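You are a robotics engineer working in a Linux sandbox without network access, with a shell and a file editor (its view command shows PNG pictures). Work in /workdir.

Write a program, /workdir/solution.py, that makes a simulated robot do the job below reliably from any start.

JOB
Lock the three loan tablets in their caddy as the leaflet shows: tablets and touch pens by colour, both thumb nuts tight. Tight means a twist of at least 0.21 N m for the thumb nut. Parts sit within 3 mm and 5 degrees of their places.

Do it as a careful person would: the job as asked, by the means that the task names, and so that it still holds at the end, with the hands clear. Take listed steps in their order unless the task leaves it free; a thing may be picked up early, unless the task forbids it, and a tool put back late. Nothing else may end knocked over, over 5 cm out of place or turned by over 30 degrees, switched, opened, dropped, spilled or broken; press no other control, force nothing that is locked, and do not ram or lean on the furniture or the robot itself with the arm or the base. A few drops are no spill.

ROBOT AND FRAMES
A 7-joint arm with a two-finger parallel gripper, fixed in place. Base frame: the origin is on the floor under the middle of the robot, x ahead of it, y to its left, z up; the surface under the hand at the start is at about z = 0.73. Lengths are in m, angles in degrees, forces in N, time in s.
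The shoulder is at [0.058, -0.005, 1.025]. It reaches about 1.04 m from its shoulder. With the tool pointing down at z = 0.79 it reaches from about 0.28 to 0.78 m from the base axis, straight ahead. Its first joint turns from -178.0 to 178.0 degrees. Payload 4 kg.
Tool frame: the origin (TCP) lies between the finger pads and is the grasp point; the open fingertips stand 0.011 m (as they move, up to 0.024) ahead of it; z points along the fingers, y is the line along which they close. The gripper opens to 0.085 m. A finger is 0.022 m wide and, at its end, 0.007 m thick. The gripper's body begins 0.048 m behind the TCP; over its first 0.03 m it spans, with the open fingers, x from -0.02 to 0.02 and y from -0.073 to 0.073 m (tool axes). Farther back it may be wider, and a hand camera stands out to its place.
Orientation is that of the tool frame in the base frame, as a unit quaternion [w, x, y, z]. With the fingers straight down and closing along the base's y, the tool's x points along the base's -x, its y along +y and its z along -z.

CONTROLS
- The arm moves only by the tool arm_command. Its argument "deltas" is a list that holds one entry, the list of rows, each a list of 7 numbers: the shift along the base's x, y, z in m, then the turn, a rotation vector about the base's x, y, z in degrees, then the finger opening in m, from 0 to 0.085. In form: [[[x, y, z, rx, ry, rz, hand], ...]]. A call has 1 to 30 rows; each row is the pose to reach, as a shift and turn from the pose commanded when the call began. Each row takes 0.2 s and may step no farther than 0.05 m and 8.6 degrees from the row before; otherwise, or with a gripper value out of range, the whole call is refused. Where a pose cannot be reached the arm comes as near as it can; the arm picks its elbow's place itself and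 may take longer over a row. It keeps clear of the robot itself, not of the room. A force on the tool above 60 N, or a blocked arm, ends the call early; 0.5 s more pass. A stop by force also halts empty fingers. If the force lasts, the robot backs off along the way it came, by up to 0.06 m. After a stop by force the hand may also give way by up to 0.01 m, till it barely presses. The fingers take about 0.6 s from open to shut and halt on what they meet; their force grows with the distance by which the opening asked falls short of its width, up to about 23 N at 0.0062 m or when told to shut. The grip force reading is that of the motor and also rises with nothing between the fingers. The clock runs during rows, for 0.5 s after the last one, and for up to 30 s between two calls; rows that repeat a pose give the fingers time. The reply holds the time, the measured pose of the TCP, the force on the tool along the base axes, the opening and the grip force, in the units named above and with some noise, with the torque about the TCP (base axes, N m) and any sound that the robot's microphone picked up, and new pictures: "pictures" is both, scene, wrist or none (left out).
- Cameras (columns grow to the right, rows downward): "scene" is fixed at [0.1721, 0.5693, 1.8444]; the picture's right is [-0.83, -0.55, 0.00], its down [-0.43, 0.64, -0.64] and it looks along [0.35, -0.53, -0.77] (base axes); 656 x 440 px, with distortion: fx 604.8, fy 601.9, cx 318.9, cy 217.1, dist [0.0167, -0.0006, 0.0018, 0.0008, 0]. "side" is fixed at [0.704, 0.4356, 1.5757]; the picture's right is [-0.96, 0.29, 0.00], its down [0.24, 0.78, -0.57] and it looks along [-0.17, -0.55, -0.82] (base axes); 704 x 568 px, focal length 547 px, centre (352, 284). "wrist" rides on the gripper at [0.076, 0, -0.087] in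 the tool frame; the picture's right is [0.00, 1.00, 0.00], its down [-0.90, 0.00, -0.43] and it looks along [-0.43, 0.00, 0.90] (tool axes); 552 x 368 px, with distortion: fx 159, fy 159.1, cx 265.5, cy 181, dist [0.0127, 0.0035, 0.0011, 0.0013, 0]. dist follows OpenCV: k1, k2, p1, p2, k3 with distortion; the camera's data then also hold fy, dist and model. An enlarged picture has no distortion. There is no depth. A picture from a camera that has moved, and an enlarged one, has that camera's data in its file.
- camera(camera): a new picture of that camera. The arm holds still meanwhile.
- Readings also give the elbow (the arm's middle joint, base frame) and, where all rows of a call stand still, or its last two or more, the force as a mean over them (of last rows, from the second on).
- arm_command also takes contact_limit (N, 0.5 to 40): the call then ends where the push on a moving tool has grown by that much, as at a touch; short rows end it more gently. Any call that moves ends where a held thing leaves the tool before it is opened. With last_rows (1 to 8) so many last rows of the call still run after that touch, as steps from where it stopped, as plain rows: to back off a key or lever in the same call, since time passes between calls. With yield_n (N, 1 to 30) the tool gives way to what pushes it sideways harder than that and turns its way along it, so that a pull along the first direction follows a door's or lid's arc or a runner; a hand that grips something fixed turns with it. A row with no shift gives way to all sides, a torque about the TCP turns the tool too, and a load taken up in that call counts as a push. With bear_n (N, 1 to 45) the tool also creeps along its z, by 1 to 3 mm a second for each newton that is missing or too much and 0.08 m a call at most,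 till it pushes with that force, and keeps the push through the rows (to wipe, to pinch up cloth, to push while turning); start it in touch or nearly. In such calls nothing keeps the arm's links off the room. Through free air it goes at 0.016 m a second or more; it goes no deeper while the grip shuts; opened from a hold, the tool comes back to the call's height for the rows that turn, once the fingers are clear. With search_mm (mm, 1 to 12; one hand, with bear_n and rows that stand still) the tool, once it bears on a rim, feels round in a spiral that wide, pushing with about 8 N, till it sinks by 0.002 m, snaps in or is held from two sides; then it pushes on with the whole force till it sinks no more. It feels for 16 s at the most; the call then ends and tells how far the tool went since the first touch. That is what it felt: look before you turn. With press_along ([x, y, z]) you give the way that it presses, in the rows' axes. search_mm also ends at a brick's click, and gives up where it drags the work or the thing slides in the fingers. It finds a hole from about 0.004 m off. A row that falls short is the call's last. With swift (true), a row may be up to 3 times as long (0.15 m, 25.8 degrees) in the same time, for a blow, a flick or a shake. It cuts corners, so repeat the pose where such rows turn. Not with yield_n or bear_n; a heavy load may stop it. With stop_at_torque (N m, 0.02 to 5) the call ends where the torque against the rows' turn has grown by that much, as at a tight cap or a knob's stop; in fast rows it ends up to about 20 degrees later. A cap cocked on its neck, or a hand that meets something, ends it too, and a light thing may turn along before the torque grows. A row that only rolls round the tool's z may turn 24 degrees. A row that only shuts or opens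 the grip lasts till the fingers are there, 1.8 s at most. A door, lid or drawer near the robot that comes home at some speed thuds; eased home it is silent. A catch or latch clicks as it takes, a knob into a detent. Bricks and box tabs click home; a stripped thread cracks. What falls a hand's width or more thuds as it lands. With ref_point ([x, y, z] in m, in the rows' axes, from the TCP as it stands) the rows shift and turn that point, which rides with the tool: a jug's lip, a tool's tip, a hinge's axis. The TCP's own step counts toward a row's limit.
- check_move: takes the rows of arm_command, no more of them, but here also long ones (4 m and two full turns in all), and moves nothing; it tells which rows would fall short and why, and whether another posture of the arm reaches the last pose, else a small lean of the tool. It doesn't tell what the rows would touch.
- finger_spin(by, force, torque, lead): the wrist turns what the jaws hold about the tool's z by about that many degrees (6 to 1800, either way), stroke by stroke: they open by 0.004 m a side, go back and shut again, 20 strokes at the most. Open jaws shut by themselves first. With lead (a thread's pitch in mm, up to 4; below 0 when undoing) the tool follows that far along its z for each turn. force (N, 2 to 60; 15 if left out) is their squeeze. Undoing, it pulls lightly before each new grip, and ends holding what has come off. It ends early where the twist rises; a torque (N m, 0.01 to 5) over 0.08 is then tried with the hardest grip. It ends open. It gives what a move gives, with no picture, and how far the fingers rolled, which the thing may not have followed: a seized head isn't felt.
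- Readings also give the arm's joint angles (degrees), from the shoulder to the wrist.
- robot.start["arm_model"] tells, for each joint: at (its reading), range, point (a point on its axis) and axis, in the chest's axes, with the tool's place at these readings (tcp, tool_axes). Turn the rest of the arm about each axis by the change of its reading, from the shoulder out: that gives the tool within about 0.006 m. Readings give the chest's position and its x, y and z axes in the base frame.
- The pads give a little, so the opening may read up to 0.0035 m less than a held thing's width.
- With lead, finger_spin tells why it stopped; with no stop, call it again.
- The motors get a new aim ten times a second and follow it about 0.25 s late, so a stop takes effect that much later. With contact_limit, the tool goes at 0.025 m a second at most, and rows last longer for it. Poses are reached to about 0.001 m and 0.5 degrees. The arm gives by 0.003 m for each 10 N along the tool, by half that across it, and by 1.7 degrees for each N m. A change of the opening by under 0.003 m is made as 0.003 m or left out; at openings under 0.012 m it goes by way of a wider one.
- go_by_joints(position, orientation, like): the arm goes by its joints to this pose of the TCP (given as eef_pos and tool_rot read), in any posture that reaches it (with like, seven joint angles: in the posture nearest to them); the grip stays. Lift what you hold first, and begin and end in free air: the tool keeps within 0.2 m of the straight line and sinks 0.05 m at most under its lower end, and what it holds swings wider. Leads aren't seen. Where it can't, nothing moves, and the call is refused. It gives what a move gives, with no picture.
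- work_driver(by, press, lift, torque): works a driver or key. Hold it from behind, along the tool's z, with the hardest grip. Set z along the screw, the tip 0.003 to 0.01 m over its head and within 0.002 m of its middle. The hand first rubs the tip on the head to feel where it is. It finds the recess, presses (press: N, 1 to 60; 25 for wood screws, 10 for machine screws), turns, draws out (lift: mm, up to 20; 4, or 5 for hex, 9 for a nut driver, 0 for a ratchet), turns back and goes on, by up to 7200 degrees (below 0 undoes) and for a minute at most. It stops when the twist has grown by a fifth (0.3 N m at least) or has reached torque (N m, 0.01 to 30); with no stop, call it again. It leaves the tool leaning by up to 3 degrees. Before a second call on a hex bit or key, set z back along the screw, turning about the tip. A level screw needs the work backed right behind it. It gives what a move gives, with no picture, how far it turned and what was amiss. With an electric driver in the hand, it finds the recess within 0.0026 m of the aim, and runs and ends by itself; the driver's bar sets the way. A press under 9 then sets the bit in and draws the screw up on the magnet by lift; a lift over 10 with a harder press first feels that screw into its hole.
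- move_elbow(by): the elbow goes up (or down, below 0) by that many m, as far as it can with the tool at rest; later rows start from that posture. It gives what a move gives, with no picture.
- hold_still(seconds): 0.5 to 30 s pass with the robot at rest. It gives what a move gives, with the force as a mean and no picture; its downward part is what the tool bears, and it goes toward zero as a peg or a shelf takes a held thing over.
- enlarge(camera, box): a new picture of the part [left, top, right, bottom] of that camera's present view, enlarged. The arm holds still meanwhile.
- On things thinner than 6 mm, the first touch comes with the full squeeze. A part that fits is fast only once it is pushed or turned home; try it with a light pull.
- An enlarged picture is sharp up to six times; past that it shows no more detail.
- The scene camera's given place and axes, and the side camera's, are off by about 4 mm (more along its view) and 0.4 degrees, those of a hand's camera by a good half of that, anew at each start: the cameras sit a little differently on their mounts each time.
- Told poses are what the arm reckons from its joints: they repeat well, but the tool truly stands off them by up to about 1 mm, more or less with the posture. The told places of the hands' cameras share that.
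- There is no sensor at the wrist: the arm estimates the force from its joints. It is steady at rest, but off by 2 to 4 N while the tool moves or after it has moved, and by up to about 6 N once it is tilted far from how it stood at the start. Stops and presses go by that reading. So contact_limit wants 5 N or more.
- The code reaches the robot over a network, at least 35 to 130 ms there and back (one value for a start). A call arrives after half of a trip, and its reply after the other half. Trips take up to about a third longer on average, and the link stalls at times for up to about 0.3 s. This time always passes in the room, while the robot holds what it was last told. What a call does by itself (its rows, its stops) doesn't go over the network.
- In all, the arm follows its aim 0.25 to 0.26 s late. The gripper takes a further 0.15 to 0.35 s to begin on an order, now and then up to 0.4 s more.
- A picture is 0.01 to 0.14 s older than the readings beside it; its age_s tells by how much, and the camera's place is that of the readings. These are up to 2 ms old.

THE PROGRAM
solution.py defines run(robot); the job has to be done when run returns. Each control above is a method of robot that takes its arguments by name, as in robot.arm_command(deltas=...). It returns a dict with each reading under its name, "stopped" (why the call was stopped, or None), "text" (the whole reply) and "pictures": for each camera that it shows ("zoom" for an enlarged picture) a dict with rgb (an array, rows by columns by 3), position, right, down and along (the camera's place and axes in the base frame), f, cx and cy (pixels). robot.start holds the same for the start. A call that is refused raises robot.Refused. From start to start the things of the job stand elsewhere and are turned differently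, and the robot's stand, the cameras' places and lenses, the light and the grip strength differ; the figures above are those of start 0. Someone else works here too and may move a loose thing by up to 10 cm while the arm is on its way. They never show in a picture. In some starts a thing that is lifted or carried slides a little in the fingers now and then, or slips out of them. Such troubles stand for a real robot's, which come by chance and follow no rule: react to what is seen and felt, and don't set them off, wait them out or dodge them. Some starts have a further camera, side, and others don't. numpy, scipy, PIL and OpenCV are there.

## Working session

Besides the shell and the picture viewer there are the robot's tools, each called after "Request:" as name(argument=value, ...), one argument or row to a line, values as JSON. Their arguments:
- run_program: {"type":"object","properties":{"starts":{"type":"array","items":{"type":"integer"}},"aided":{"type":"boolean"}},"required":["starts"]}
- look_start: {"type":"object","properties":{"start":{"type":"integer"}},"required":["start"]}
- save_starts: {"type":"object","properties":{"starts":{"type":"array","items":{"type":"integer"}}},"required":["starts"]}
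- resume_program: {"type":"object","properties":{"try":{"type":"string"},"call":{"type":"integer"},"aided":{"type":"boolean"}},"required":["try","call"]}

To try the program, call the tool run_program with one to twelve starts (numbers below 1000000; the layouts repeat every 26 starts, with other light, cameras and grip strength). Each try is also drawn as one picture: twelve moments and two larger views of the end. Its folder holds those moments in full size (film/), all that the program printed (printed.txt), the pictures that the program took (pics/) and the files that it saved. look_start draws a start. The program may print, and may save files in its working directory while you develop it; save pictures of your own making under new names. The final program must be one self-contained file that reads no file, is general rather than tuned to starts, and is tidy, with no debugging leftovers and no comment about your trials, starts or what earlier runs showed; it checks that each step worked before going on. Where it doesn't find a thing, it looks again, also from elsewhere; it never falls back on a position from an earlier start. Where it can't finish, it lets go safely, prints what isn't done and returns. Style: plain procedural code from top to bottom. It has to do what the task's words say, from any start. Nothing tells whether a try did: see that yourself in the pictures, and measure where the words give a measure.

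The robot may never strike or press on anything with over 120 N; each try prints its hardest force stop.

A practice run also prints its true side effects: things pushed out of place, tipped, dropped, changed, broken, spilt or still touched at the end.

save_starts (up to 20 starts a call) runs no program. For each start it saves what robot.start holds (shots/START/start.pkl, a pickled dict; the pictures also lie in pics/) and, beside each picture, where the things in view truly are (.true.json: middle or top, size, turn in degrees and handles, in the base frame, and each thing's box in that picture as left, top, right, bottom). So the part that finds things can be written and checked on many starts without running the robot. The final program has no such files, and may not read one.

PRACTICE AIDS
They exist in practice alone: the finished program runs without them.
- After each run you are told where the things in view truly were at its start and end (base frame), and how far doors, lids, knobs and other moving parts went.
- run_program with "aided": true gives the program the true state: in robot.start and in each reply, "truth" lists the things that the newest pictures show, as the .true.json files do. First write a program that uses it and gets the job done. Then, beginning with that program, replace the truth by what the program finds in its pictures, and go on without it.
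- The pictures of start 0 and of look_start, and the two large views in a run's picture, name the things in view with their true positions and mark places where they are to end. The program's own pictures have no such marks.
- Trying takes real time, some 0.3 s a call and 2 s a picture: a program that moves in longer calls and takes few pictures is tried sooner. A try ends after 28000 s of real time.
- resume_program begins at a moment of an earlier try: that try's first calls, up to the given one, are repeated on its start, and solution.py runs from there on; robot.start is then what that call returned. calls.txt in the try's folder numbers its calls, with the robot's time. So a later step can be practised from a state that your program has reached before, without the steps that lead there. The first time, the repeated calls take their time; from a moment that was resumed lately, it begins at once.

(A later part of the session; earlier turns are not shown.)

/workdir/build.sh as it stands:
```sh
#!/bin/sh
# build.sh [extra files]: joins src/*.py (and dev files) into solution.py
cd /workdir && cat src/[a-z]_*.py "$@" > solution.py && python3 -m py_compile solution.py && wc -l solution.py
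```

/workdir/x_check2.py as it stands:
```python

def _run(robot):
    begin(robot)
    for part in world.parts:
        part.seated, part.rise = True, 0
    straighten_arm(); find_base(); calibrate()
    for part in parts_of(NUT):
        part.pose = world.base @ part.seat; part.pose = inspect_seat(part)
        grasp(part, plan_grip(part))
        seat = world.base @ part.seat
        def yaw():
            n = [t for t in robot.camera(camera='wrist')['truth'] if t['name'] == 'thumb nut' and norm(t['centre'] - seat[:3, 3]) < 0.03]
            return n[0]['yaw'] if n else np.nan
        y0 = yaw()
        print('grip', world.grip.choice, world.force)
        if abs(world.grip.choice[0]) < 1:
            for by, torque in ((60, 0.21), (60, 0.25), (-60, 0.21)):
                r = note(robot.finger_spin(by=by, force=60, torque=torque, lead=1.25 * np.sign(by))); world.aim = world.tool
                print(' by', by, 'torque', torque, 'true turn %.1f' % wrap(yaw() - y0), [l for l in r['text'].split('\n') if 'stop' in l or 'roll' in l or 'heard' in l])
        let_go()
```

View /workdir/pics/t.png

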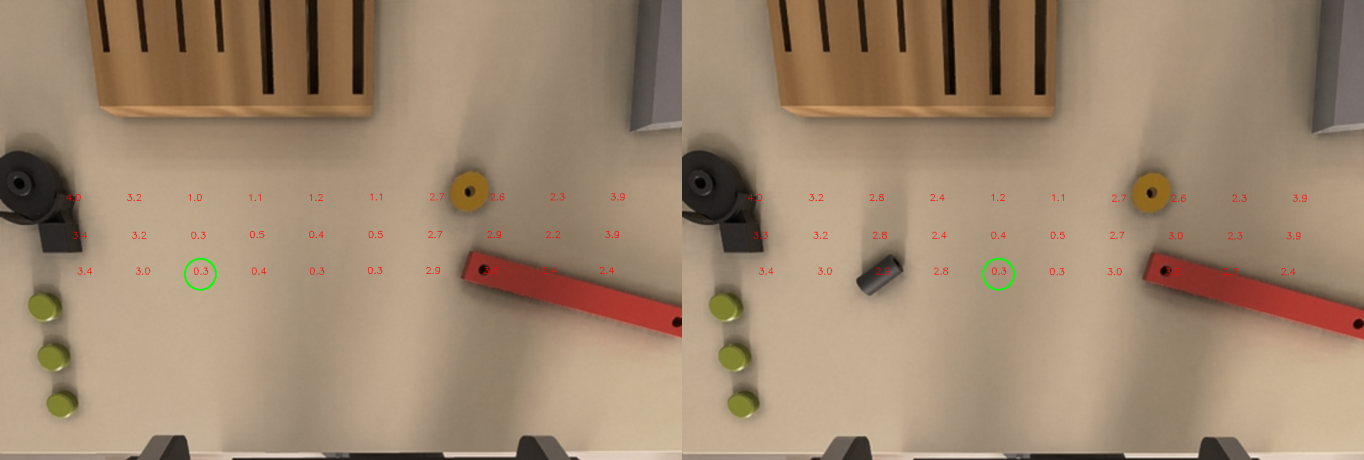

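Request:
run_program(
  starts=[332,333,334,335,336,337,338,339,340,341,342,343],
)

```text
start 332: the program ran to its end; ended at 1955 s after 813 calls; force stops 0; side effects: none; picture: runs/098_start332/film.png
truly, at the start (base frame, m): caddy base middle [0.61, -0.18, 0.815], turned -85.0 degrees; loan tablet middle [0.655, 0.133, 0.803], turned -90.0 degrees; loan tablet middle [0.655, 0.165, 0.803], turned -90.0 degrees; loan tablet middle [0.655, 0.198, 0.803], turned -90.0 degrees; divider middle [0.655, 0.23, 0.776], turned -90.0 degrees; divider middle [0.655, 0.257, 0.776], turned -90.0 degrees; divider middle [0.655, 0.284, 0.776], turned -90.0 degrees; divider middle [0.655, 0.311, 0.776], turned -90.0 degrees; touch pen middle [0.68, 0.37, 0.789], turned -90.0 degrees; touch pen middle [0.72, 0.37, 0.789], turned -90.0 degrees; touch pen middle [0.76, 0.37, 0.789], turned -90.0 degrees; lock bar middle [0.698, 0.0, 0.736], turned 164.0 degrees; spacer sleeve middle [0.546, 0.082, 0.748], turned -83.0 degrees; spacer sleeve middle [0.807, 0.133, 0.748], turned -124.0 degrees; thumb nut middle [0.378, -0.083, 0.737], turned -57.0 degrees; thumb nut middle [0.65, 0.074, 0.737], turned 101.0 degrees
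truly, at the end (base frame, m): caddy base middle [0.61, -0.18, 0.815], turned -85.0 degrees; loan tablet middle [0.624, -0.179, 0.805], turned -85.0 degrees; loan tablet middle [0.626, -0.219, 0.805], turned -85.0 degrees; loan tablet middle [0.621, -0.139, 0.805], turned -85.0 degrees; divider middle [0.622, -0.159, 0.778], turned -85.0 degrees; divider middle [0.625, -0.199, 0.778], turned -85.0 degrees; divider middle [0.618, -0.119, 0.778], turned -85.0 degrees; divider middle [0.629, -0.238, 0.778], turned -85.0 degrees; touch pen middle [0.5, -0.23, 0.791], turned -115.0 degrees; touch pen middle [0.493, -0.151, 0.791], turned -130.0 degrees; touch pen middle [0.497, -0.19, 0.791], turned -115.0 degrees; lock bar middle [0.624, -0.179, 0.882], turned 95.0 degrees; spacer sleeve middle [0.616, -0.091, 0.858], turned -110.0 degrees; spacer sleeve middle [0.632, -0.266, 0.858], turned -148.0 degrees; thumb nut middle [0.616, -0.091, 0.895], turned -47.0 degrees; thumb nut middle [0.632, -0.266, 0.895], turned 85.0 degrees
thumb nut: it does not go in
Done: the tablets are locked in their caddy.

start 333: the program ran to its end; ended at 1954 s after 841 calls; force stops 0; side effects: none; picture: runs/098_start333/film.png
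truly, at the start (base frame, m): caddy base middle [0.58, -0.17, 0.815], turned -91.0 degrees; loan tablet middle [0.605, 0.133, 0.803], turned -90.0 degrees; loan tablet middle [0.605, 0.165, 0.803], turned -90.0 degrees; loan tablet middle [0.605, 0.198, 0.803], turned -90.0 degrees; divider middle [0.605, 0.23, 0.776], turned -90.0 degrees; divider middle [0.605, 0.257, 0.776], turned -90.0 degrees; divider middle [0.605, 0.284, 0.776], turned -90.0 degrees; divider middle [0.605, 0.311, 0.776], turned -90.0 degrees; touch pen middle [0.63, 0.37, 0.789], turned -90.0 degrees; touch pen middle [0.67, 0.37, 0.789], turned -90.0 degrees; touch pen middle [0.71, 0.37, 0.789], turned -90.0 degrees; lock bar middle [0.608, 0.035, 0.736], turned -1.0 degrees; spacer sleeve middle [0.559, 0.394, 0.748], turned -142.0 degrees; spacer sleeve middle [0.435, 0.211, 0.748], turned 100.0 degrees; thumb nut middle [0.412, 0.114, 0.737], turned 48.0 degrees; thumb nut middle [0.514, -0.026, 0.737], turned -72.0 degrees
truly, at the end (base frame, m): caddy base middle [0.58, -0.17, 0.815], turned -91.0 degrees; loan tablet middle [0.594, -0.171, 0.805], turned -91.0 degrees; loan tablet middle [0.594, -0.211, 0.805], turned -91.0 degrees; loan tablet middle [0.595, -0.131, 0.805], turned -91.0 degrees; divider middle [0.595, -0.15, 0.778], turned -91.0 degrees; divider middle [0.593, -0.19, 0.778], turned -91.0 degrees; divider middle [0.595, -0.111, 0.778], turned -91.0 degrees; divider middle [0.593, -0.23, 0.778], turned -91.0 degrees; touch pen middle [0.466, -0.208, 0.791], turned -121.0 degrees; touch pen middle [0.468, -0.128, 0.791], turned -137.0 degrees; touch pen middle [0.466, -0.168, 0.791], turned -121.0 degrees; lock bar middle [0.595, -0.171, 0.882], turned -91.0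 degrees; spacer sleeve middle [0.596, -0.083, 0.858], turned 172.0 degrees; spacer sleeve middle [0.592, -0.259, 0.858], turned 36.0 degrees; thumb nut middle [0.596, -0.083, 0.895], turned 24.0 degrees; thumb nut middle [0.592, -0.259, 0.895], turned -97.0 degrees
thumb nut: it does not go in
Done: the tablets are locked in their caddy.

start 334: the program ran to its end; ended at 2151 s after 892 calls; force stops 0; side effects: none; picture: runs/098_start334/film.png
truly, at the start (base frame, m): caddy base middle [0.591, -0.489, 0.815], turned -93.0 degrees; loan tablet middle [0.605, -0.217, 0.803], turned -90.0 degrees; loan tablet middle [0.605, -0.185, 0.803], turned -90.0 degrees; loan tablet middle [0.605, -0.152, 0.803], turned -90.0 degrees; divider middle [0.605, -0.12, 0.776], turned -90.0 degrees; divider middle [0.605, -0.093, 0.776], turned -90.0 degrees; divider middle [0.605, -0.066, 0.776], turned -90.0 degrees; divider middle [0.605, -0.039, 0.776], turned -90.0 degrees; touch pen middle [0.63, 0.02, 0.789], turned -90.0 degrees; touch pen middle [0.67, 0.02, 0.789], turned -90.0 degrees; touch pen middle [0.71, 0.02, 0.789], turned -90.0 degrees; lock bar middle [0.643, -0.349, 0.736], turned -180.0 degrees; spacer sleeve middle [0.772, -0.056, 0.748], turned -27.0 degrees; spacer sleeve middle [0.747, -0.097, 0.748], turned -163.0 degrees; thumb nut middle [0.371, -0.42, 0.737], turned 27.0 degrees; thumb nut middle [0.442, -0.324, 0.737], turned -81.0 degrees
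truly, at the end (base frame, m): caddy base middle [0.591, -0.488, 0.815], turned -93.0 degrees; loan tablet middle [0.605, -0.489, 0.805], turned -93.0 degrees; loan tablet middle [0.603, -0.529, 0.805], turned -93.0 degrees; loan tablet middle [0.607, -0.449, 0.805], turned -93.0 degrees; divider middle [0.606, -0.469, 0.778], turned -93.0 degrees; divider middle [0.604, -0.508, 0.778], turned -93.0 degrees; divider middle [0.608, -0.429, 0.778], turned -93.0 degrees; divider middle [0.602, -0.549, 0.778], turned -93.0 degrees; touch pen middle [0.476, -0.522, 0.791], turned -69.0 degrees; touch pen middle [0.48, -0.443, 0.791], turned -79.0 degrees; touch pen middle [0.478, -0.482, 0.791], turned -66.0 degrees; lock bar middle [0.606, -0.489, 0.882], turned 87.0 degrees; spacer sleeve middle [0.61, -0.401, 0.858], turned -29.0 degrees; spacer sleeve middle [0.601, -0.577, 0.858], turned 163.0 degrees; thumb nut middle [0.61, -0.401, 0.895], turned -148.0 degrees; thumb nut middle [0.601, -0.577, 0.895], turned -29.0 degrees
thumb nut: the arm was stopped on its way (stopped in row 10: the held thing left the tool; the commanded pose is now the measured one)
Done: the tablets are locked in their caddy.

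start 335: the program ran to its end; ended at 1804 s after 753 calls; force stops 0; side effects: none; picture: runs/098_start335/film.png
truly, at the start (base frame, m): caddy base middle [0.54, -0.167, 0.815], turned -90.0 degrees; loan tablet middle [0.605, 0.133, 0.803], turned -90.0 degrees; loan tablet middle [0.605, 0.165, 0.803], turned -90.0 degrees; loan tablet middle [0.605, 0.198, 0.803], turned -90.0 degrees; divider middle [0.605, 0.23, 0.776], turned -90.0 degrees; divider middle [0.605, 0.257, 0.776], turned -90.0 degrees; divider middle [0.605, 0.284, 0.776], turned -90.0 degrees; divider middle [0.605, 0.311, 0.776], turned -90.0 degrees; touch pen middle [0.63, 0.37, 0.789], turned -90.0 degrees; touch pen middle [0.67, 0.37, 0.789], turned -90.0 degrees; touch pen middle [0.71, 0.37, 0.789], turned -90.0 degrees; lock bar middle [0.639, -0.002, 0.736], turned 9.0 degrees; spacer sleeve middle [0.363, 0.293, 0.748], turned -54.0 degrees; spacer sleeve middle [0.813, 0.34, 0.748], turned -77.0 degrees; thumb nut middle [0.308, 0.062, 0.737], turned 41.0 degrees; thumb nut middle [0.456, 0.069, 0.737], turned 96.0 degrees
truly, at the end (base frame, m): caddy base middle [0.54, -0.167, 0.815], turned -90.0 degrees; loan tablet middle [0.553, -0.167, 0.805], turned -90.0 degrees; loan tablet middle [0.553, -0.207, 0.805], turned -90.0 degrees; loan tablet middle [0.554, -0.127, 0.805], turned -90.0 degrees; divider middle [0.554, -0.147, 0.778], turned -90.0 degrees; divider middle [0.554, -0.187, 0.778], turned -90.0 degrees; divider middle [0.554, -0.107, 0.778], turned -90.0 degrees; divider middle [0.553, -0.227, 0.778], turned -90.0 degrees; touch pen middle [0.426, -0.206, 0.791], turned -120.0 degrees; touch pen middle [0.427, -0.126, 0.791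], turned -135.0 degrees; touch pen middle [0.427, -0.166, 0.791], turned -120.0 degrees; lock bar middle [0.555, -0.167, 0.882], turned -91.0 degrees; spacer sleeve middle [0.554, -0.256, 0.858], turned -133.0 degrees; spacer sleeve middle [0.555, -0.079, 0.858], turned -110.0 degrees; thumb nut middle [0.555, -0.079, 0.895], turned 15.0 degrees; thumb nut middle [0.554, -0.255, 0.895], turned 54.0 degrees
Done: the tablets are locked in their caddy.

start 336: the program ran to its end; ended at 1847 s after 739 calls; force stops 0; side effects: none; picture: runs/098_start336/film.png
truly, at the start (base frame, m): caddy base middle [0.592, -0.098, 0.815], turned -105.0 degrees; loan tablet middle [0.605, 0.183, 0.803], turned -90.0 degrees; loan tablet middle [0.605, 0.215, 0.803], turned -90.0 degrees; loan tablet middle [0.605, 0.248, 0.803], turned -90.0 degrees; divider middle [0.605, 0.28, 0.776], turned -90.0 degrees; divider middle [0.605, 0.307, 0.776], turned -90.0 degrees; divider middle [0.605, 0.334, 0.776], turned -90.0 degrees; divider middle [0.605, 0.361, 0.776], turned -90.0 degrees; touch pen middle [0.63, 0.42, 0.789], turned -90.0 degrees; touch pen middle [0.67, 0.42, 0.789], turned -90.0 degrees; touch pen middle [0.71, 0.42, 0.789], turned -90.0 degrees; lock bar middle [0.747, 0.168, 0.736], turned 95.0 degrees; spacer sleeve middle [0.423, 0.33, 0.748], turned -36.0 degrees; spacer sleeve middle [0.577, 0.389, 0.748], turned 28.0 degrees; thumb nut middle [0.442, 0.121, 0.737], turned 90.0 degrees; thumb nut middle [0.507, 0.075, 0.737], turned -85.0 degrees
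truly, at the end (base frame, m): caddy base middle [0.593, -0.098, 0.815], turned -105.0 degrees; loan tablet middle [0.607, -0.102, 0.805], turned -106.0 degrees; loan tablet middle [0.596, -0.14, 0.805], turned -105.0 degrees; loan tablet middle [0.617, -0.063, 0.805], turned -106.0 degrees; divider middle [0.611, -0.082, 0.778], turned -105.0 degrees; divider middle [0.601, -0.121, 0.778], turned -105.0 degrees; divider middle [0.622, -0.044, 0.778], turned -105.0 degrees; divider middle [0.59, -0.159, 0.778], turned -105.0 degrees; touch pen middle [0.472, -0.106, 0.791], turned -135.0 degrees; touch pen middle [0.493, -0.03, 0.791], turned -135.0 degrees; touch pen middle [0.483, -0.068, 0.791], turned -136.0 degrees; lock bar middle [0.606, -0.101, 0.882], turned 74.0 degrees; spacer sleeve middle [0.629, -0.017, 0.858], turned -82.0 degrees; spacer sleeve middle [0.583, -0.186, 0.858], turned -80.0 degrees; thumb nut middle [0.583, -0.186, 0.895], turned 62.0 degrees; thumb nut middle [0.63, -0.017, 0.895], turned -100.0 degrees
Done: the tablets are locked in their caddy.

start 337: the program ran to its end; ended at 1728 s after 726 calls; force stops 0; side effects: none; picture: runs/098_start337/film.png
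truly, at the start (base frame, m): caddy base middle [0.647, -0.187, 0.815], turned -90.0 degrees; loan tablet middle [0.655, 0.083, 0.803], turned -90.0 degrees; loan tablet middle [0.655, 0.115, 0.803], turned -90.0 degrees; loan tablet middle [0.655, 0.148, 0.803], turned -90.0 degrees; divider middle [0.655, 0.18, 0.776], turned -90.0 degrees; divider middle [0.655, 0.207, 0.776], turned -90.0 degrees; divider middle [0.655, 0.234, 0.776], turned -90.0 degrees; divider middle [0.655, 0.261, 0.776], turned -90.0 degrees; touch pen middle [0.68, 0.32, 0.789], turned -90.0 degrees; touch pen middle [0.72, 0.32, 0.789], turned -90.0 degrees; touch pen middle [0.76, 0.32, 0.789], turned -90.0 degrees; lock bar middle [0.41, -0.054, 0.736], turned 80.0 degrees; spacer sleeve middle [0.72, 0.006, 0.748], turned -81.0 degrees; spacer sleeve middle [0.813, 0.165, 0.748], turned -37.0 degrees; thumb nut middle [0.555, 0.018, 0.737], turned 5.0 degrees; thumb nut middle [0.58, -0.046, 0.737], turned 98.0 degrees
truly, at the end (base frame, m): caddy base middle [0.648, -0.187, 0.815], turned -90.0 degrees; loan tablet middle [0.661, -0.187, 0.805], turned -90.0 degrees; loan tablet middle [0.662, -0.227, 0.805], turned -90.0 degrees; loan tablet middle [0.661, -0.147, 0.805], turned -90.0 degrees; divider middle [0.661, -0.167, 0.778], turned -90.0 degrees; divider middle [0.661, -0.207, 0.778], turned -90.0 degrees; divider middle [0.661, -0.127, 0.778], turned -90.0 degrees; divider middle [0.662, -0.247, 0.778], turned -90.0 degrees; touch pen middle [0.534, -0.227, 0.791], turned -120.0 degrees; touch pen middle [0.534, -0.148, 0.791], turned -135.0 degrees; touch pen middle [0.534, -0.188, 0.791], turned -119.0 degrees; lock bar middle [0.662, -0.187, 0.882], turned -90.0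 degrees; spacer sleeve middle [0.662, -0.099, 0.858], turned -95.0 degrees; spacer sleeve middle [0.662, -0.275, 0.858], turned -65.0 degrees; thumb nut middle [0.661, -0.099, 0.895], turned -24.0 degrees; thumb nut middle [0.662, -0.275, 0.895], turned 28.0 degrees
thumb nut: it is no longer where it was
Done: the tablets are locked in their caddy.

start 338: the program ran to its end; ended at 2011 s after 849 calls; force stops 0; side effects: none; picture: runs/098_start338/film.png
truly, at the start (base frame, m): caddy base middle [0.627, -0.327, 0.815], turned -90.0 degrees; loan tablet middle [0.605, -0.017, 0.803], turned -90.0 degrees; loan tablet middle [0.605, 0.015, 0.803], turned -90.0 degrees; loan tablet middle [0.605, 0.048, 0.803], turned -90.0 degrees; divider middle [0.605, 0.08, 0.776], turned -90.0 degrees; divider middle [0.605, 0.107, 0.776], turned -90.0 degrees; divider middle [0.605, 0.134, 0.776], turned -90.0 degrees; divider middle [0.605, 0.161, 0.776], turned -90.0 degrees; touch pen middle [0.63, 0.22, 0.789], turned -90.0 degrees; touch pen middle [0.67, 0.22, 0.789], turned -90.0 degrees; touch pen middle [0.71, 0.22, 0.789], turned -90.0 degrees; lock bar middle [0.652, -0.162, 0.736], turned 9.0 degrees; spacer sleeve middle [0.744, 0.222, 0.748], turned 137.0 degrees; spacer sleeve middle [0.739, 0.18, 0.748], turned -32.0 degrees; thumb nut middle [0.429, -0.193, 0.737], turned 105.0 degrees; thumb nut middle [0.445, -0.104, 0.737], turned -85.0 degrees
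truly, at the end (base frame, m): caddy base middle [0.625, -0.327, 0.815], turned -90.0 degrees; loan tablet middle [0.639, -0.327, 0.805], turned -90.0 degrees; loan tablet middle [0.639, -0.367, 0.805], turned -90.0 degrees; loan tablet middle [0.639, -0.287, 0.805], turned -90.0 degrees; divider middle [0.639, -0.307, 0.778], turned -90.0 degrees; divider middle [0.639, -0.347, 0.778], turned -90.0 degrees; divider middle [0.639, -0.267, 0.778], turned -90.0 degrees; divider middle [0.638, -0.387, 0.778], turned -90.0 degrees; touch pen middle [0.511, -0.367, 0.791], turned -105.0 degrees; touch pen middle [0.512, -0.286, 0.791], turned -121.0 degrees; touch pen middle [0.511, -0.326, 0.791], turned -105.0 degrees; lock bar middle [0.64, -0.327, 0.882], turned -90.0 degrees; spacer sleeve middle [0.64, -0.239, 0.858], turned -59.0 degrees; spacer sleeve middle [0.639, -0.415, 0.858], turned -106.0 degrees; thumb nut middle [0.64, -0.239, 0.895], turned 149.0 degrees; thumb nut middle [0.639, -0.415, 0.895], turned -95.0 degrees
thumb nut: it is no longer where it was
thumb nut: the arm was stopped on its way (stopped in row 9: the held thing left the tool; the commanded pose is now the measured one)
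Done: the tablets are locked in their caddy.

start 339: the program ran to its end; ended at 1954 s after 806 calls; force stops 0; side effects: none; picture: runs/098_start339/film.png
truly, at the start (base frame, m): caddy base middle [0.621, -0.505, 0.815], turned -97.0 degrees; loan tablet middle [0.605, -0.217, 0.803], turned -90.0 degrees; loan tablet middle [0.605, -0.185, 0.803], turned -90.0 degrees; loan tablet middle [0.605, -0.152, 0.803], turned -90.0 degrees; divider middle [0.605, -0.12, 0.776], turned -90.0 degrees; divider middle [0.605, -0.093, 0.776], turned -90.0 degrees; divider middle [0.605, -0.066, 0.776], turned -90.0 degrees; divider middle [0.605, -0.039, 0.776], turned -90.0 degrees; touch pen middle [0.63, 0.02, 0.789], turned -90.0 degrees; touch pen middle [0.67, 0.02, 0.789], turned -90.0 degrees; touch pen middle [0.71, 0.02, 0.789], turned -90.0 degrees; lock bar middle [0.6, -0.359, 0.736], turned 0.0 degrees; spacer sleeve middle [0.755, -0.121, 0.748], turned -16.0 degrees; spacer sleeve middle [0.397, -0.068, 0.748], turned 136.0 degrees; thumb nut middle [0.339, -0.388, 0.737], turned -131.0 degrees; thumb nut middle [0.519, -0.293, 0.737], turned -78.0 degrees
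truly, at the end (base frame, m): caddy base middle [0.62, -0.505, 0.815], turned -97.0 degrees; loan tablet middle [0.634, -0.506, 0.805], turned -97.0 degrees; loan tablet middle [0.629, -0.546, 0.805], turned -97.0 degrees; loan tablet middle [0.638, -0.466, 0.805], turned -97.0 degrees; divider middle [0.637, -0.487, 0.778], turned -97.0 degrees; divider middle [0.632, -0.526, 0.778], turned -97.0 degrees; divider middle [0.641, -0.446, 0.778], turned -97.0 degrees; divider middle [0.628, -0.566, 0.778], turned -97.0 degrees; touch pen middle [0.503, -0.531, 0.791], turned -97.0 degrees; touch pen middle [0.511, -0.451, 0.791], turned -111.0 degrees; touch pen middle [0.508, -0.491, 0.791], turned -71.0 degrees; lock bar middle [0.635, -0.506, 0.882], turned -97.0 degrees; spacer sleeve middle [0.644, -0.419, 0.858], turned -38.0 degrees; spacer sleeve middle [0.624, -0.594, 0.858], turned 16.0 degrees; thumb nut middle [0.624, -0.594, 0.895], turned -45.0 degrees; thumb nut middle [0.645, -0.419, 0.895], turned -83.0 degrees
Done: the tablets are locked in their caddy.

start 340: the program ran to its end; ended at 1768 s after 730 calls; force stops 0; side effects: none; picture: runs/098_start340/film.png
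truly, at the start (base frame, m): caddy base middle [0.606, -0.114, 0.815], turned -88.0 degrees; loan tablet middle [0.605, 0.183, 0.803], turned -90.0 degrees; loan tablet middle [0.605, 0.215, 0.803], turned -90.0 degrees; loan tablet middle [0.605, 0.248, 0.803], turned -90.0 degrees; divider middle [0.605, 0.28, 0.776], turned -90.0 degrees; divider middle [0.605, 0.307, 0.776], turned -90.0 degrees; divider middle [0.605, 0.334, 0.776], turned -90.0 degrees; divider middle [0.605, 0.361, 0.776], turned -90.0 degrees; touch pen middle [0.63, 0.42, 0.789], turned -90.0 degrees; touch pen middle [0.67, 0.42, 0.789], turned -90.0 degrees; touch pen middle [0.71, 0.42, 0.789], turned -90.0 degrees; lock bar middle [0.659, 0.066, 0.736], turned 172.0 degrees; spacer sleeve middle [0.565, 0.413, 0.748], turned -84.0 degrees; spacer sleeve middle [0.463, 0.388, 0.748], turned 166.0 degrees; thumb nut middle [0.302, 0.068, 0.737], turned 4.0 degrees; thumb nut middle [0.433, 0.052, 0.737], turned -160.0 degrees
truly, at the end (base frame, m): caddy base middle [0.607, -0.114, 0.815], turned -88.0 degrees; loan tablet middle [0.621, -0.113, 0.805], turned -88.0 degrees; loan tablet middle [0.621, -0.154, 0.805], turned -88.0 degrees; loan tablet middle [0.619, -0.074, 0.805], turned -88.0 degrees; divider middle [0.62, -0.094, 0.778], turned -88.0 degrees; divider middle [0.622, -0.133, 0.778], turned -88.0 degrees; divider middle [0.618, -0.053, 0.778], turned -88.0 degrees; divider middle [0.622, -0.173, 0.778], turned -88.0 degrees; touch pen middle [0.495, -0.158, 0.791], turned -119.0 degrees; touch pen middle [0.492, -0.078, 0.791], turned -133.0 degrees; touch pen middle [0.493, -0.118, 0.791], turned -119.0 degrees; lock bar middle [0.621, -0.114, 0.882], turned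 92.0 degrees; spacer sleeve middle [0.618, -0.025, 0.858], turned -127.0 degrees; spacer sleeve middle [0.624, -0.201, 0.858], turned 107.0 degrees; thumb nut middle [0.618, -0.026, 0.895], turned -7.0 degrees; thumb nut middle [0.624, -0.201, 0.895], turned 174.0 degrees
Done: the tablets are locked in their caddy.

start 341: the program ran to its end; ended at 2027 s after 892 calls; force stops 0; side effects: none; picture: runs/098_start341/film.png
truly, at the start (base frame, m): caddy base middle [0.608, -0.114, 0.815], turned 82.0 degrees; loan tablet middle [0.605, 0.183, 0.803], turned -90.0 degrees; loan tablet middle [0.605, 0.215, 0.803], turned -90.0 degrees; loan tablet middle [0.605, 0.248, 0.803], turned -90.0 degrees; divider middle [0.605, 0.28, 0.776], turned -90.0 degrees; divider middle [0.605, 0.307, 0.776], turned -90.0 degrees; divider middle [0.605, 0.334, 0.776], turned -90.0 degrees; divider middle [0.605, 0.361, 0.776], turned -90.0 degrees; touch pen middle [0.63, 0.42, 0.789], turned -90.0 degrees; touch pen middle [0.67, 0.42, 0.789], turned -90.0 degrees; touch pen middle [0.71, 0.42, 0.789], turned -90.0 degrees; lock bar middle [0.459, 0.058, 0.736], turned -177.0 degrees; spacer sleeve middle [0.441, 0.296, 0.748], turned -86.0 degrees; spacer sleeve middle [0.745, 0.31, 0.748], turned -104.0 degrees; thumb nut middle [0.317, 0.07, 0.737], turned -70.0 degrees; thumb nut middle [0.588, 0.131, 0.737], turned 43.0 degrees
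truly, at the end (base frame, m): caddy base middle [0.608, -0.114, 0.815], turned 82.0 degrees; loan tablet middle [0.595, -0.112, 0.805], turned 82.0 degrees; loan tablet middle [0.6, -0.072, 0.805], turned 82.0 degrees; loan tablet middle [0.589, -0.151, 0.805], turned 82.0 degrees; divider middle [0.592, -0.132, 0.778], turned -98.0 degrees; divider middle [0.597, -0.092, 0.778], turned -98.0 degrees; divider middle [0.586, -0.171, 0.778], turned -98.0 degrees; divider middle [0.602, -0.053, 0.778], turned -98.0 degrees; touch pen middle [0.726, -0.09, 0.791], turned 67.0 degrees; touch pen middle [0.715, -0.169, 0.791], turned -129.0 degrees; touch pen middle [0.722, -0.129, 0.791], turned -128.0 degrees; lock bar middle [0.594, -0.113, 0.882], turned 82.0 degrees; spacer sleeve middle [0.582, -0.199, 0.858], turned -154.0 degrees; spacer sleeve middle [0.606, -0.025, 0.858], turned -122.0 degrees; thumb nut middle [0.583, -0.199, 0.895], turned -96.0 degrees; thumb nut middle [0.606, -0.025, 0.895], turned -16.0 degrees
Done: the tablets are locked in their caddy.

start 342: the program ran to its end; ended at 1885 s after 780 calls; force stops 0; side effects: none; picture: runs/098_start342/film.png
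truly, at the start (base frame, m): caddy base middle [0.62, -0.118, 0.815], turned -88.0 degrees; loan tablet middle [0.605, 0.183, 0.803], turned -90.0 degrees; loan tablet middle [0.605, 0.215, 0.803], turned -90.0 degrees; loan tablet middle [0.605, 0.248, 0.803], turned -90.0 degrees; divider middle [0.605, 0.28, 0.776], turned -90.0 degrees; divider middle [0.605, 0.307, 0.776], turned -90.0 degrees; divider middle [0.605, 0.334, 0.776], turned -90.0 degrees; divider middle [0.605, 0.361, 0.776], turned -90.0 degrees; touch pen middle [0.63, 0.42, 0.789], turned -90.0 degrees; touch pen middle [0.67, 0.42, 0.789], turned -90.0 degrees; touch pen middle [0.71, 0.42, 0.789], turned -90.0 degrees; lock bar middle [0.612, 0.034, 0.736], turned 2.0 degrees; spacer sleeve middle [0.502, 0.077, 0.748], turned 164.0 degrees; spacer sleeve middle [0.55, 0.087, 0.748], turned 37.0 degrees; thumb nut middle [0.45, 0.079, 0.737], turned -114.0 degrees; thumb nut middle [0.437, 0.026, 0.737], turned 175.0 degrees
truly, at the end (base frame, m): caddy base middle [0.621, -0.118, 0.815], turned -88.0 degrees; loan tablet middle [0.635, -0.117, 0.805], turned -88.0 degrees; loan tablet middle [0.635, -0.157, 0.805], turned -89.0 degrees; loan tablet middle [0.633, -0.078, 0.805], turned -88.0 degrees; divider middle [0.634, -0.097, 0.778], turned -88.0 degrees; divider middle [0.635, -0.137, 0.778], turned -88.0 degrees; divider middle [0.633, -0.057, 0.778], turned -88.0 degrees; divider middle [0.636, -0.177, 0.778], turned -88.0 degrees; touch pen middle [0.508, -0.161, 0.791], turned -120.0 degrees; touch pen middle [0.506, -0.081, 0.791], turned -133.0 degrees; touch pen middle [0.507, -0.121, 0.791], turned -118.0 degrees; lock bar middle [0.635, -0.118, 0.882], turned -89.0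 degrees; spacer sleeve middle [0.633, -0.03, 0.858], turned 153.0 degrees; spacer sleeve middle [0.637, -0.205, 0.858], turned 9.0 degrees; thumb nut middle [0.633, -0.03, 0.895], turned -127.0 degrees; thumb nut middle [0.637, -0.205, 0.895], turned 163.0 degrees
lock bar: it is no longer where it was
lock bar: the arm was stopped on its way (stopped in row 9: the held thing left the tool; the commanded pose is now the measured one)
Done: the tablets are locked in their caddy.

start 343: the program ran to its end; ended at 1777 s after 759 calls; force stops 0; side effects: none; picture: runs/098_start343/film.png
truly, at the start (base frame, m): caddy base middle [0.67, -0.181, 0.815], turned -96.0 degrees; loan tablet middle [0.655, 0.133, 0.803], turned -90.0 degrees; loan tablet middle [0.655, 0.165, 0.803], turned -90.0 degrees; loan tablet middle [0.655, 0.198, 0.803], turned -90.0 degrees; divider middle [0.655, 0.23, 0.776], turned -90.0 degrees; divider middle [0.655, 0.257, 0.776], turned -90.0 degrees; divider middle [0.655, 0.284, 0.776], turned -90.0 degrees; divider middle [0.655, 0.311, 0.776], turned -90.0 degrees; touch pen middle [0.68, 0.37, 0.789], turned -90.0 degrees; touch pen middle [0.72, 0.37, 0.789], turned -90.0 degrees; touch pen middle [0.76, 0.37, 0.789], turned -90.0 degrees; lock bar middle [0.634, -0.015, 0.736], turned 6.0 degrees; spacer sleeve middle [0.419, 0.176, 0.748], turned 153.0 degrees; spacer sleeve middle [0.469, 0.157, 0.748], turned 76.0 degrees; thumb nut middle [0.542, 0.07, 0.737], turned -138.0 degrees; thumb nut middle [0.616, 0.091, 0.737], turned -73.0 degrees
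truly, at the end (base frame, m): caddy base middle [0.672, -0.18, 0.815], turned -96.0 degrees; loan tablet middle [0.685, -0.182, 0.805], turned -96.0 degrees; loan tablet middle [0.681, -0.222, 0.805], turned -96.0 degrees; loan tablet middle [0.689, -0.142, 0.805], turned -96.0 degrees; divider middle [0.688, -0.162, 0.778], turned -96.0 degrees; divider middle [0.683, -0.202, 0.778], turned -96.0 degrees; divider middle [0.691, -0.122, 0.778], turned -96.0 degrees; divider middle [0.679, -0.242, 0.778], turned -96.0 degrees; touch pen middle [0.554, -0.209, 0.791], turned -128.0 degrees; touch pen middle [0.562, -0.129, 0.791], turned -141.0 degrees; touch pen middle [0.559, -0.168, 0.791], turned -126.0 degrees; lock bar middle [0.686, -0.182, 0.882], turned -96.0 degrees; spacer sleeve middle [0.676, -0.27, 0.858], turned 100.0 degrees; spacer sleeve middle [0.694, -0.094, 0.858], turned 58.0 degrees; thumb nut middle [0.677, -0.269, 0.895], turned -170.0 degrees; thumb nut middle [0.694, -0.094, 0.895], turned -152.0 degrees
lock bar: the arm was stopped on its way (stopped in row 5: the held thing left the tool; the commanded pose is now the measured one)
Done: the tablets are locked in their caddy.
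```

```bash
cd /workdir && tail -2 runs/098_start341/calls.txt; sh build.sh dev.py x_check2.py
```

```text
891 2026.6 s enlarge
892 2026.7 s enlarge
2286 solution.py
```

Request:
resume_program(
  try="098_start341",
  call=892,
  aided=true,
)

```text
start 341: the program ran to its end; ended at 2260 s after 80 calls; force stops 0; side effects: none; picture: runs/099_start341/film.png
truly, at the start (base frame, m): caddy base middle [0.608, -0.114, 0.815], turned 82.0 degrees; loan tablet middle [0.605, 0.183, 0.803], turned -90.0 degrees; loan tablet middle [0.605, 0.215, 0.803], turned -90.0 degrees; loan tablet middle [0.605, 0.248, 0.803], turned -90.0 degrees; divider middle [0.605, 0.28, 0.776], turned -90.0 degrees; divider middle [0.605, 0.307, 0.776], turned -90.0 degrees; divider middle [0.605, 0.334, 0.776], turned -90.0 degrees; divider middle [0.605, 0.361, 0.776], turned -90.0 degrees; touch pen middle [0.63, 0.42, 0.789], turned -90.0 degrees; touch pen middle [0.67, 0.42, 0.789], turned -90.0 degrees; touch pen middle [0.71, 0.42, 0.789], turned -90.0 degrees; lock bar middle [0.459, 0.058, 0.736], turned -177.0 degrees; spacer sleeve middle [0.441, 0.296, 0.748], turned -86.0 degrees; spacer sleeve middle [0.745, 0.31, 0.748], turned -104.0 degrees; thumb nut middle [0.317, 0.07, 0.737], turned -70.0 degrees; thumb nut middle [0.588, 0.131, 0.737], turned 43.0 degrees
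truly, at the end (base frame, m): caddy base middle [0.608, -0.114, 0.815], turned 82.0 degrees; loan tablet middle [0.595, -0.112, 0.805], turned 82.0 degrees; loan tablet middle [0.6, -0.072, 0.805], turned 82.0 degrees; loan tablet middle [0.589, -0.151, 0.805], turned 82.0 degrees; divider middle [0.592, -0.132, 0.778], turned -98.0 degrees; divider middle [0.597, -0.092, 0.778], turned -98.0 degrees; divider middle [0.586, -0.171, 0.778], turned -98.0 degrees; divider middle [0.602, -0.052, 0.778], turned -98.0 degrees; touch pen middle [0.726, -0.09, 0.791], turned 67.0 degrees; touch pen middle [0.715, -0.168, 0.791], turned -129.0 degrees; touch pen middle [0.722, -0.129, 0.791], turned -128.0 degrees; lock bar middle [0.594, -0.112, 0.882], turned 82.0 degrees; spacer sleeve middle [0.582, -0.199, 0.858], turned -154.0 degrees; spacer sleeve middle [0.606, -0.025, 0.858], turned -122.0 degrees; thumb nut middle [0.583, -0.199, 0.895], turned -96.0 degrees; thumb nut middle [0.606, -0.025, 0.895], turned -16.0 degrees
grip (0, 0.0115, 0, 0) 20.6
 by 60 torque 0.21 true turn 0.0 ['fingers rolled: 60.0']
 by 60 torque 0.25 true turn 0.0 ['fingers rolled: 60.0']
 by -60 torque 0.21 true turn 0.0 ['fingers rolled: -2.0', 'stopped: the twist at the wrist rose to the torque asked for']
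grip (0, 0.0115, 0, 0) 21.3
 by 60 torque 0.21 true turn 0.0 ['fingers rolled: 1.0', 'stopped: the twist at the wrist rose to the torque asked for']
 by 60 torque 0.25 true turn 0.0 ['fingers rolled: 60.0']
 by -60 torque 0.21 true turn 0.0 ['fingers rolled: -11.0', 'stopped: the twist at the wrist rose to the torque asked for']
```

View /workdir/runs/098_start332/film.png

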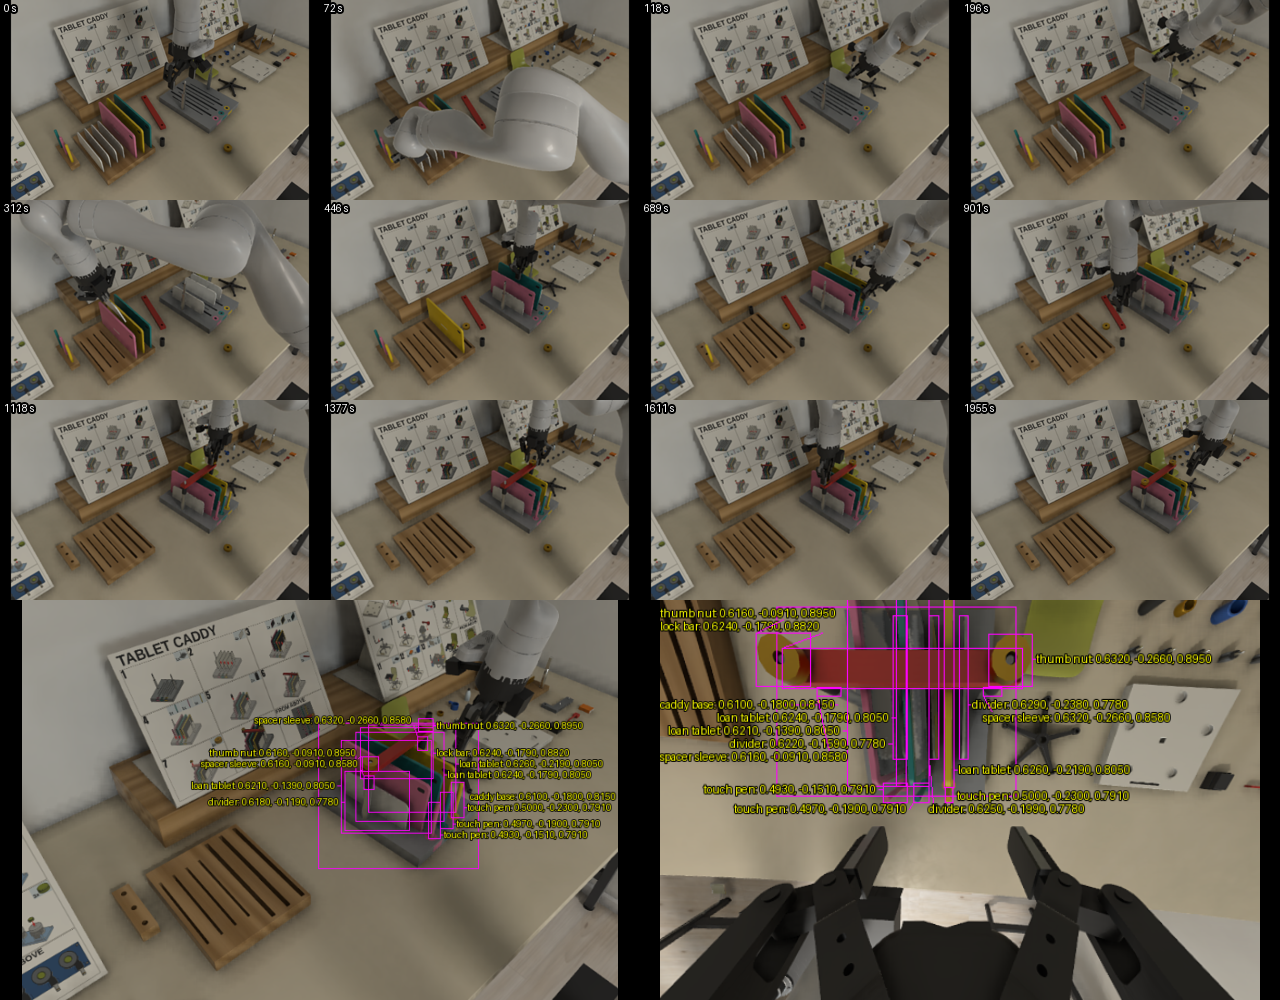

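```bash
cd /workdir && sh build.sh && md5sum solution.py && for s in 332 333; do awk '$4=="enlarge" && $2>900 {printf "%s:%s ", $1, $2}' runs/098_start$s/calls.txt; echo; done; ls runs/098_start332/pics | grep zoom.png | tail -42 | tr '\n' ' '
```

```text
2134 solution.py
c6ee304075eab4cff9296a1d5eccf4de  solution.py
366:904.9 374:923.0 386:961.9 387:962.0 389:964.8 392:970.5 400:988.4 409:1012.4 410:1012.6 412:1016.6 415:1022.5 423:1041.4 581:1430.3 582:1430.4 584:1435.3 587:1440.9 595:1458.5 619:1519.1 621:1520.6 623:1522.9 625:1526.4 627:1529.9 630:1537.6 638:1555.1 794:1942.6 795:1942.7 797:1944.5 798:1944.6 800:1946.4 801:1946.6 803:1948.4 804:1948.6 806:1951.0 807:1951.1 809:1953.0 810:1953.1 812:1954.9 813:1955.0 
370:908.3 567:1359.7 568:1359.8 570:1366.2 573:1371.8 581:1390.2 605:1451.2 607:1452.5 609:1454.9 611:1458.6 613:1461.5 616:1468.7 624:1487.0 822:1941.5 823:1941.6 825:1943.4 826:1943.6 828:1945.5 829:1945.7 831:1947.5 832:1947.7 834:1950.1 835:1950.3 837:1952.1 838:1952.3 840:1954.1 841:1954.3 
398_zoom.png 408_zoom.png 409_zoom.png 411_zoom.png 415_zoom.png 423_zoom.png 436_zoom.png 437_zoom.png 439_zoom.png 442_zoom.png 450_zoom.png 460_zoom.png 461_zoom.png 463_zoom.png 466_zoom.png 474_zoom.png 638_zoom.png 639_zoom.png 641_zoom.png 644_zoom.png 653_zoom.png 677_zoom.png 679_zoom.png 681_zoom.png 683_zoom.png 686_zoom.png 689_zoom.png 697_zoom.png 857_zoom.png 858_zoom.png 860_zoom.png 861_zoom.png 863_zoom.png 864_zoom.png 866_zoom.png 867_zoom.png 869_zoom.png 870_zoom.png 872_zoom.png 873_zoom.png 875_zoom.png 876_zoom.png 
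```

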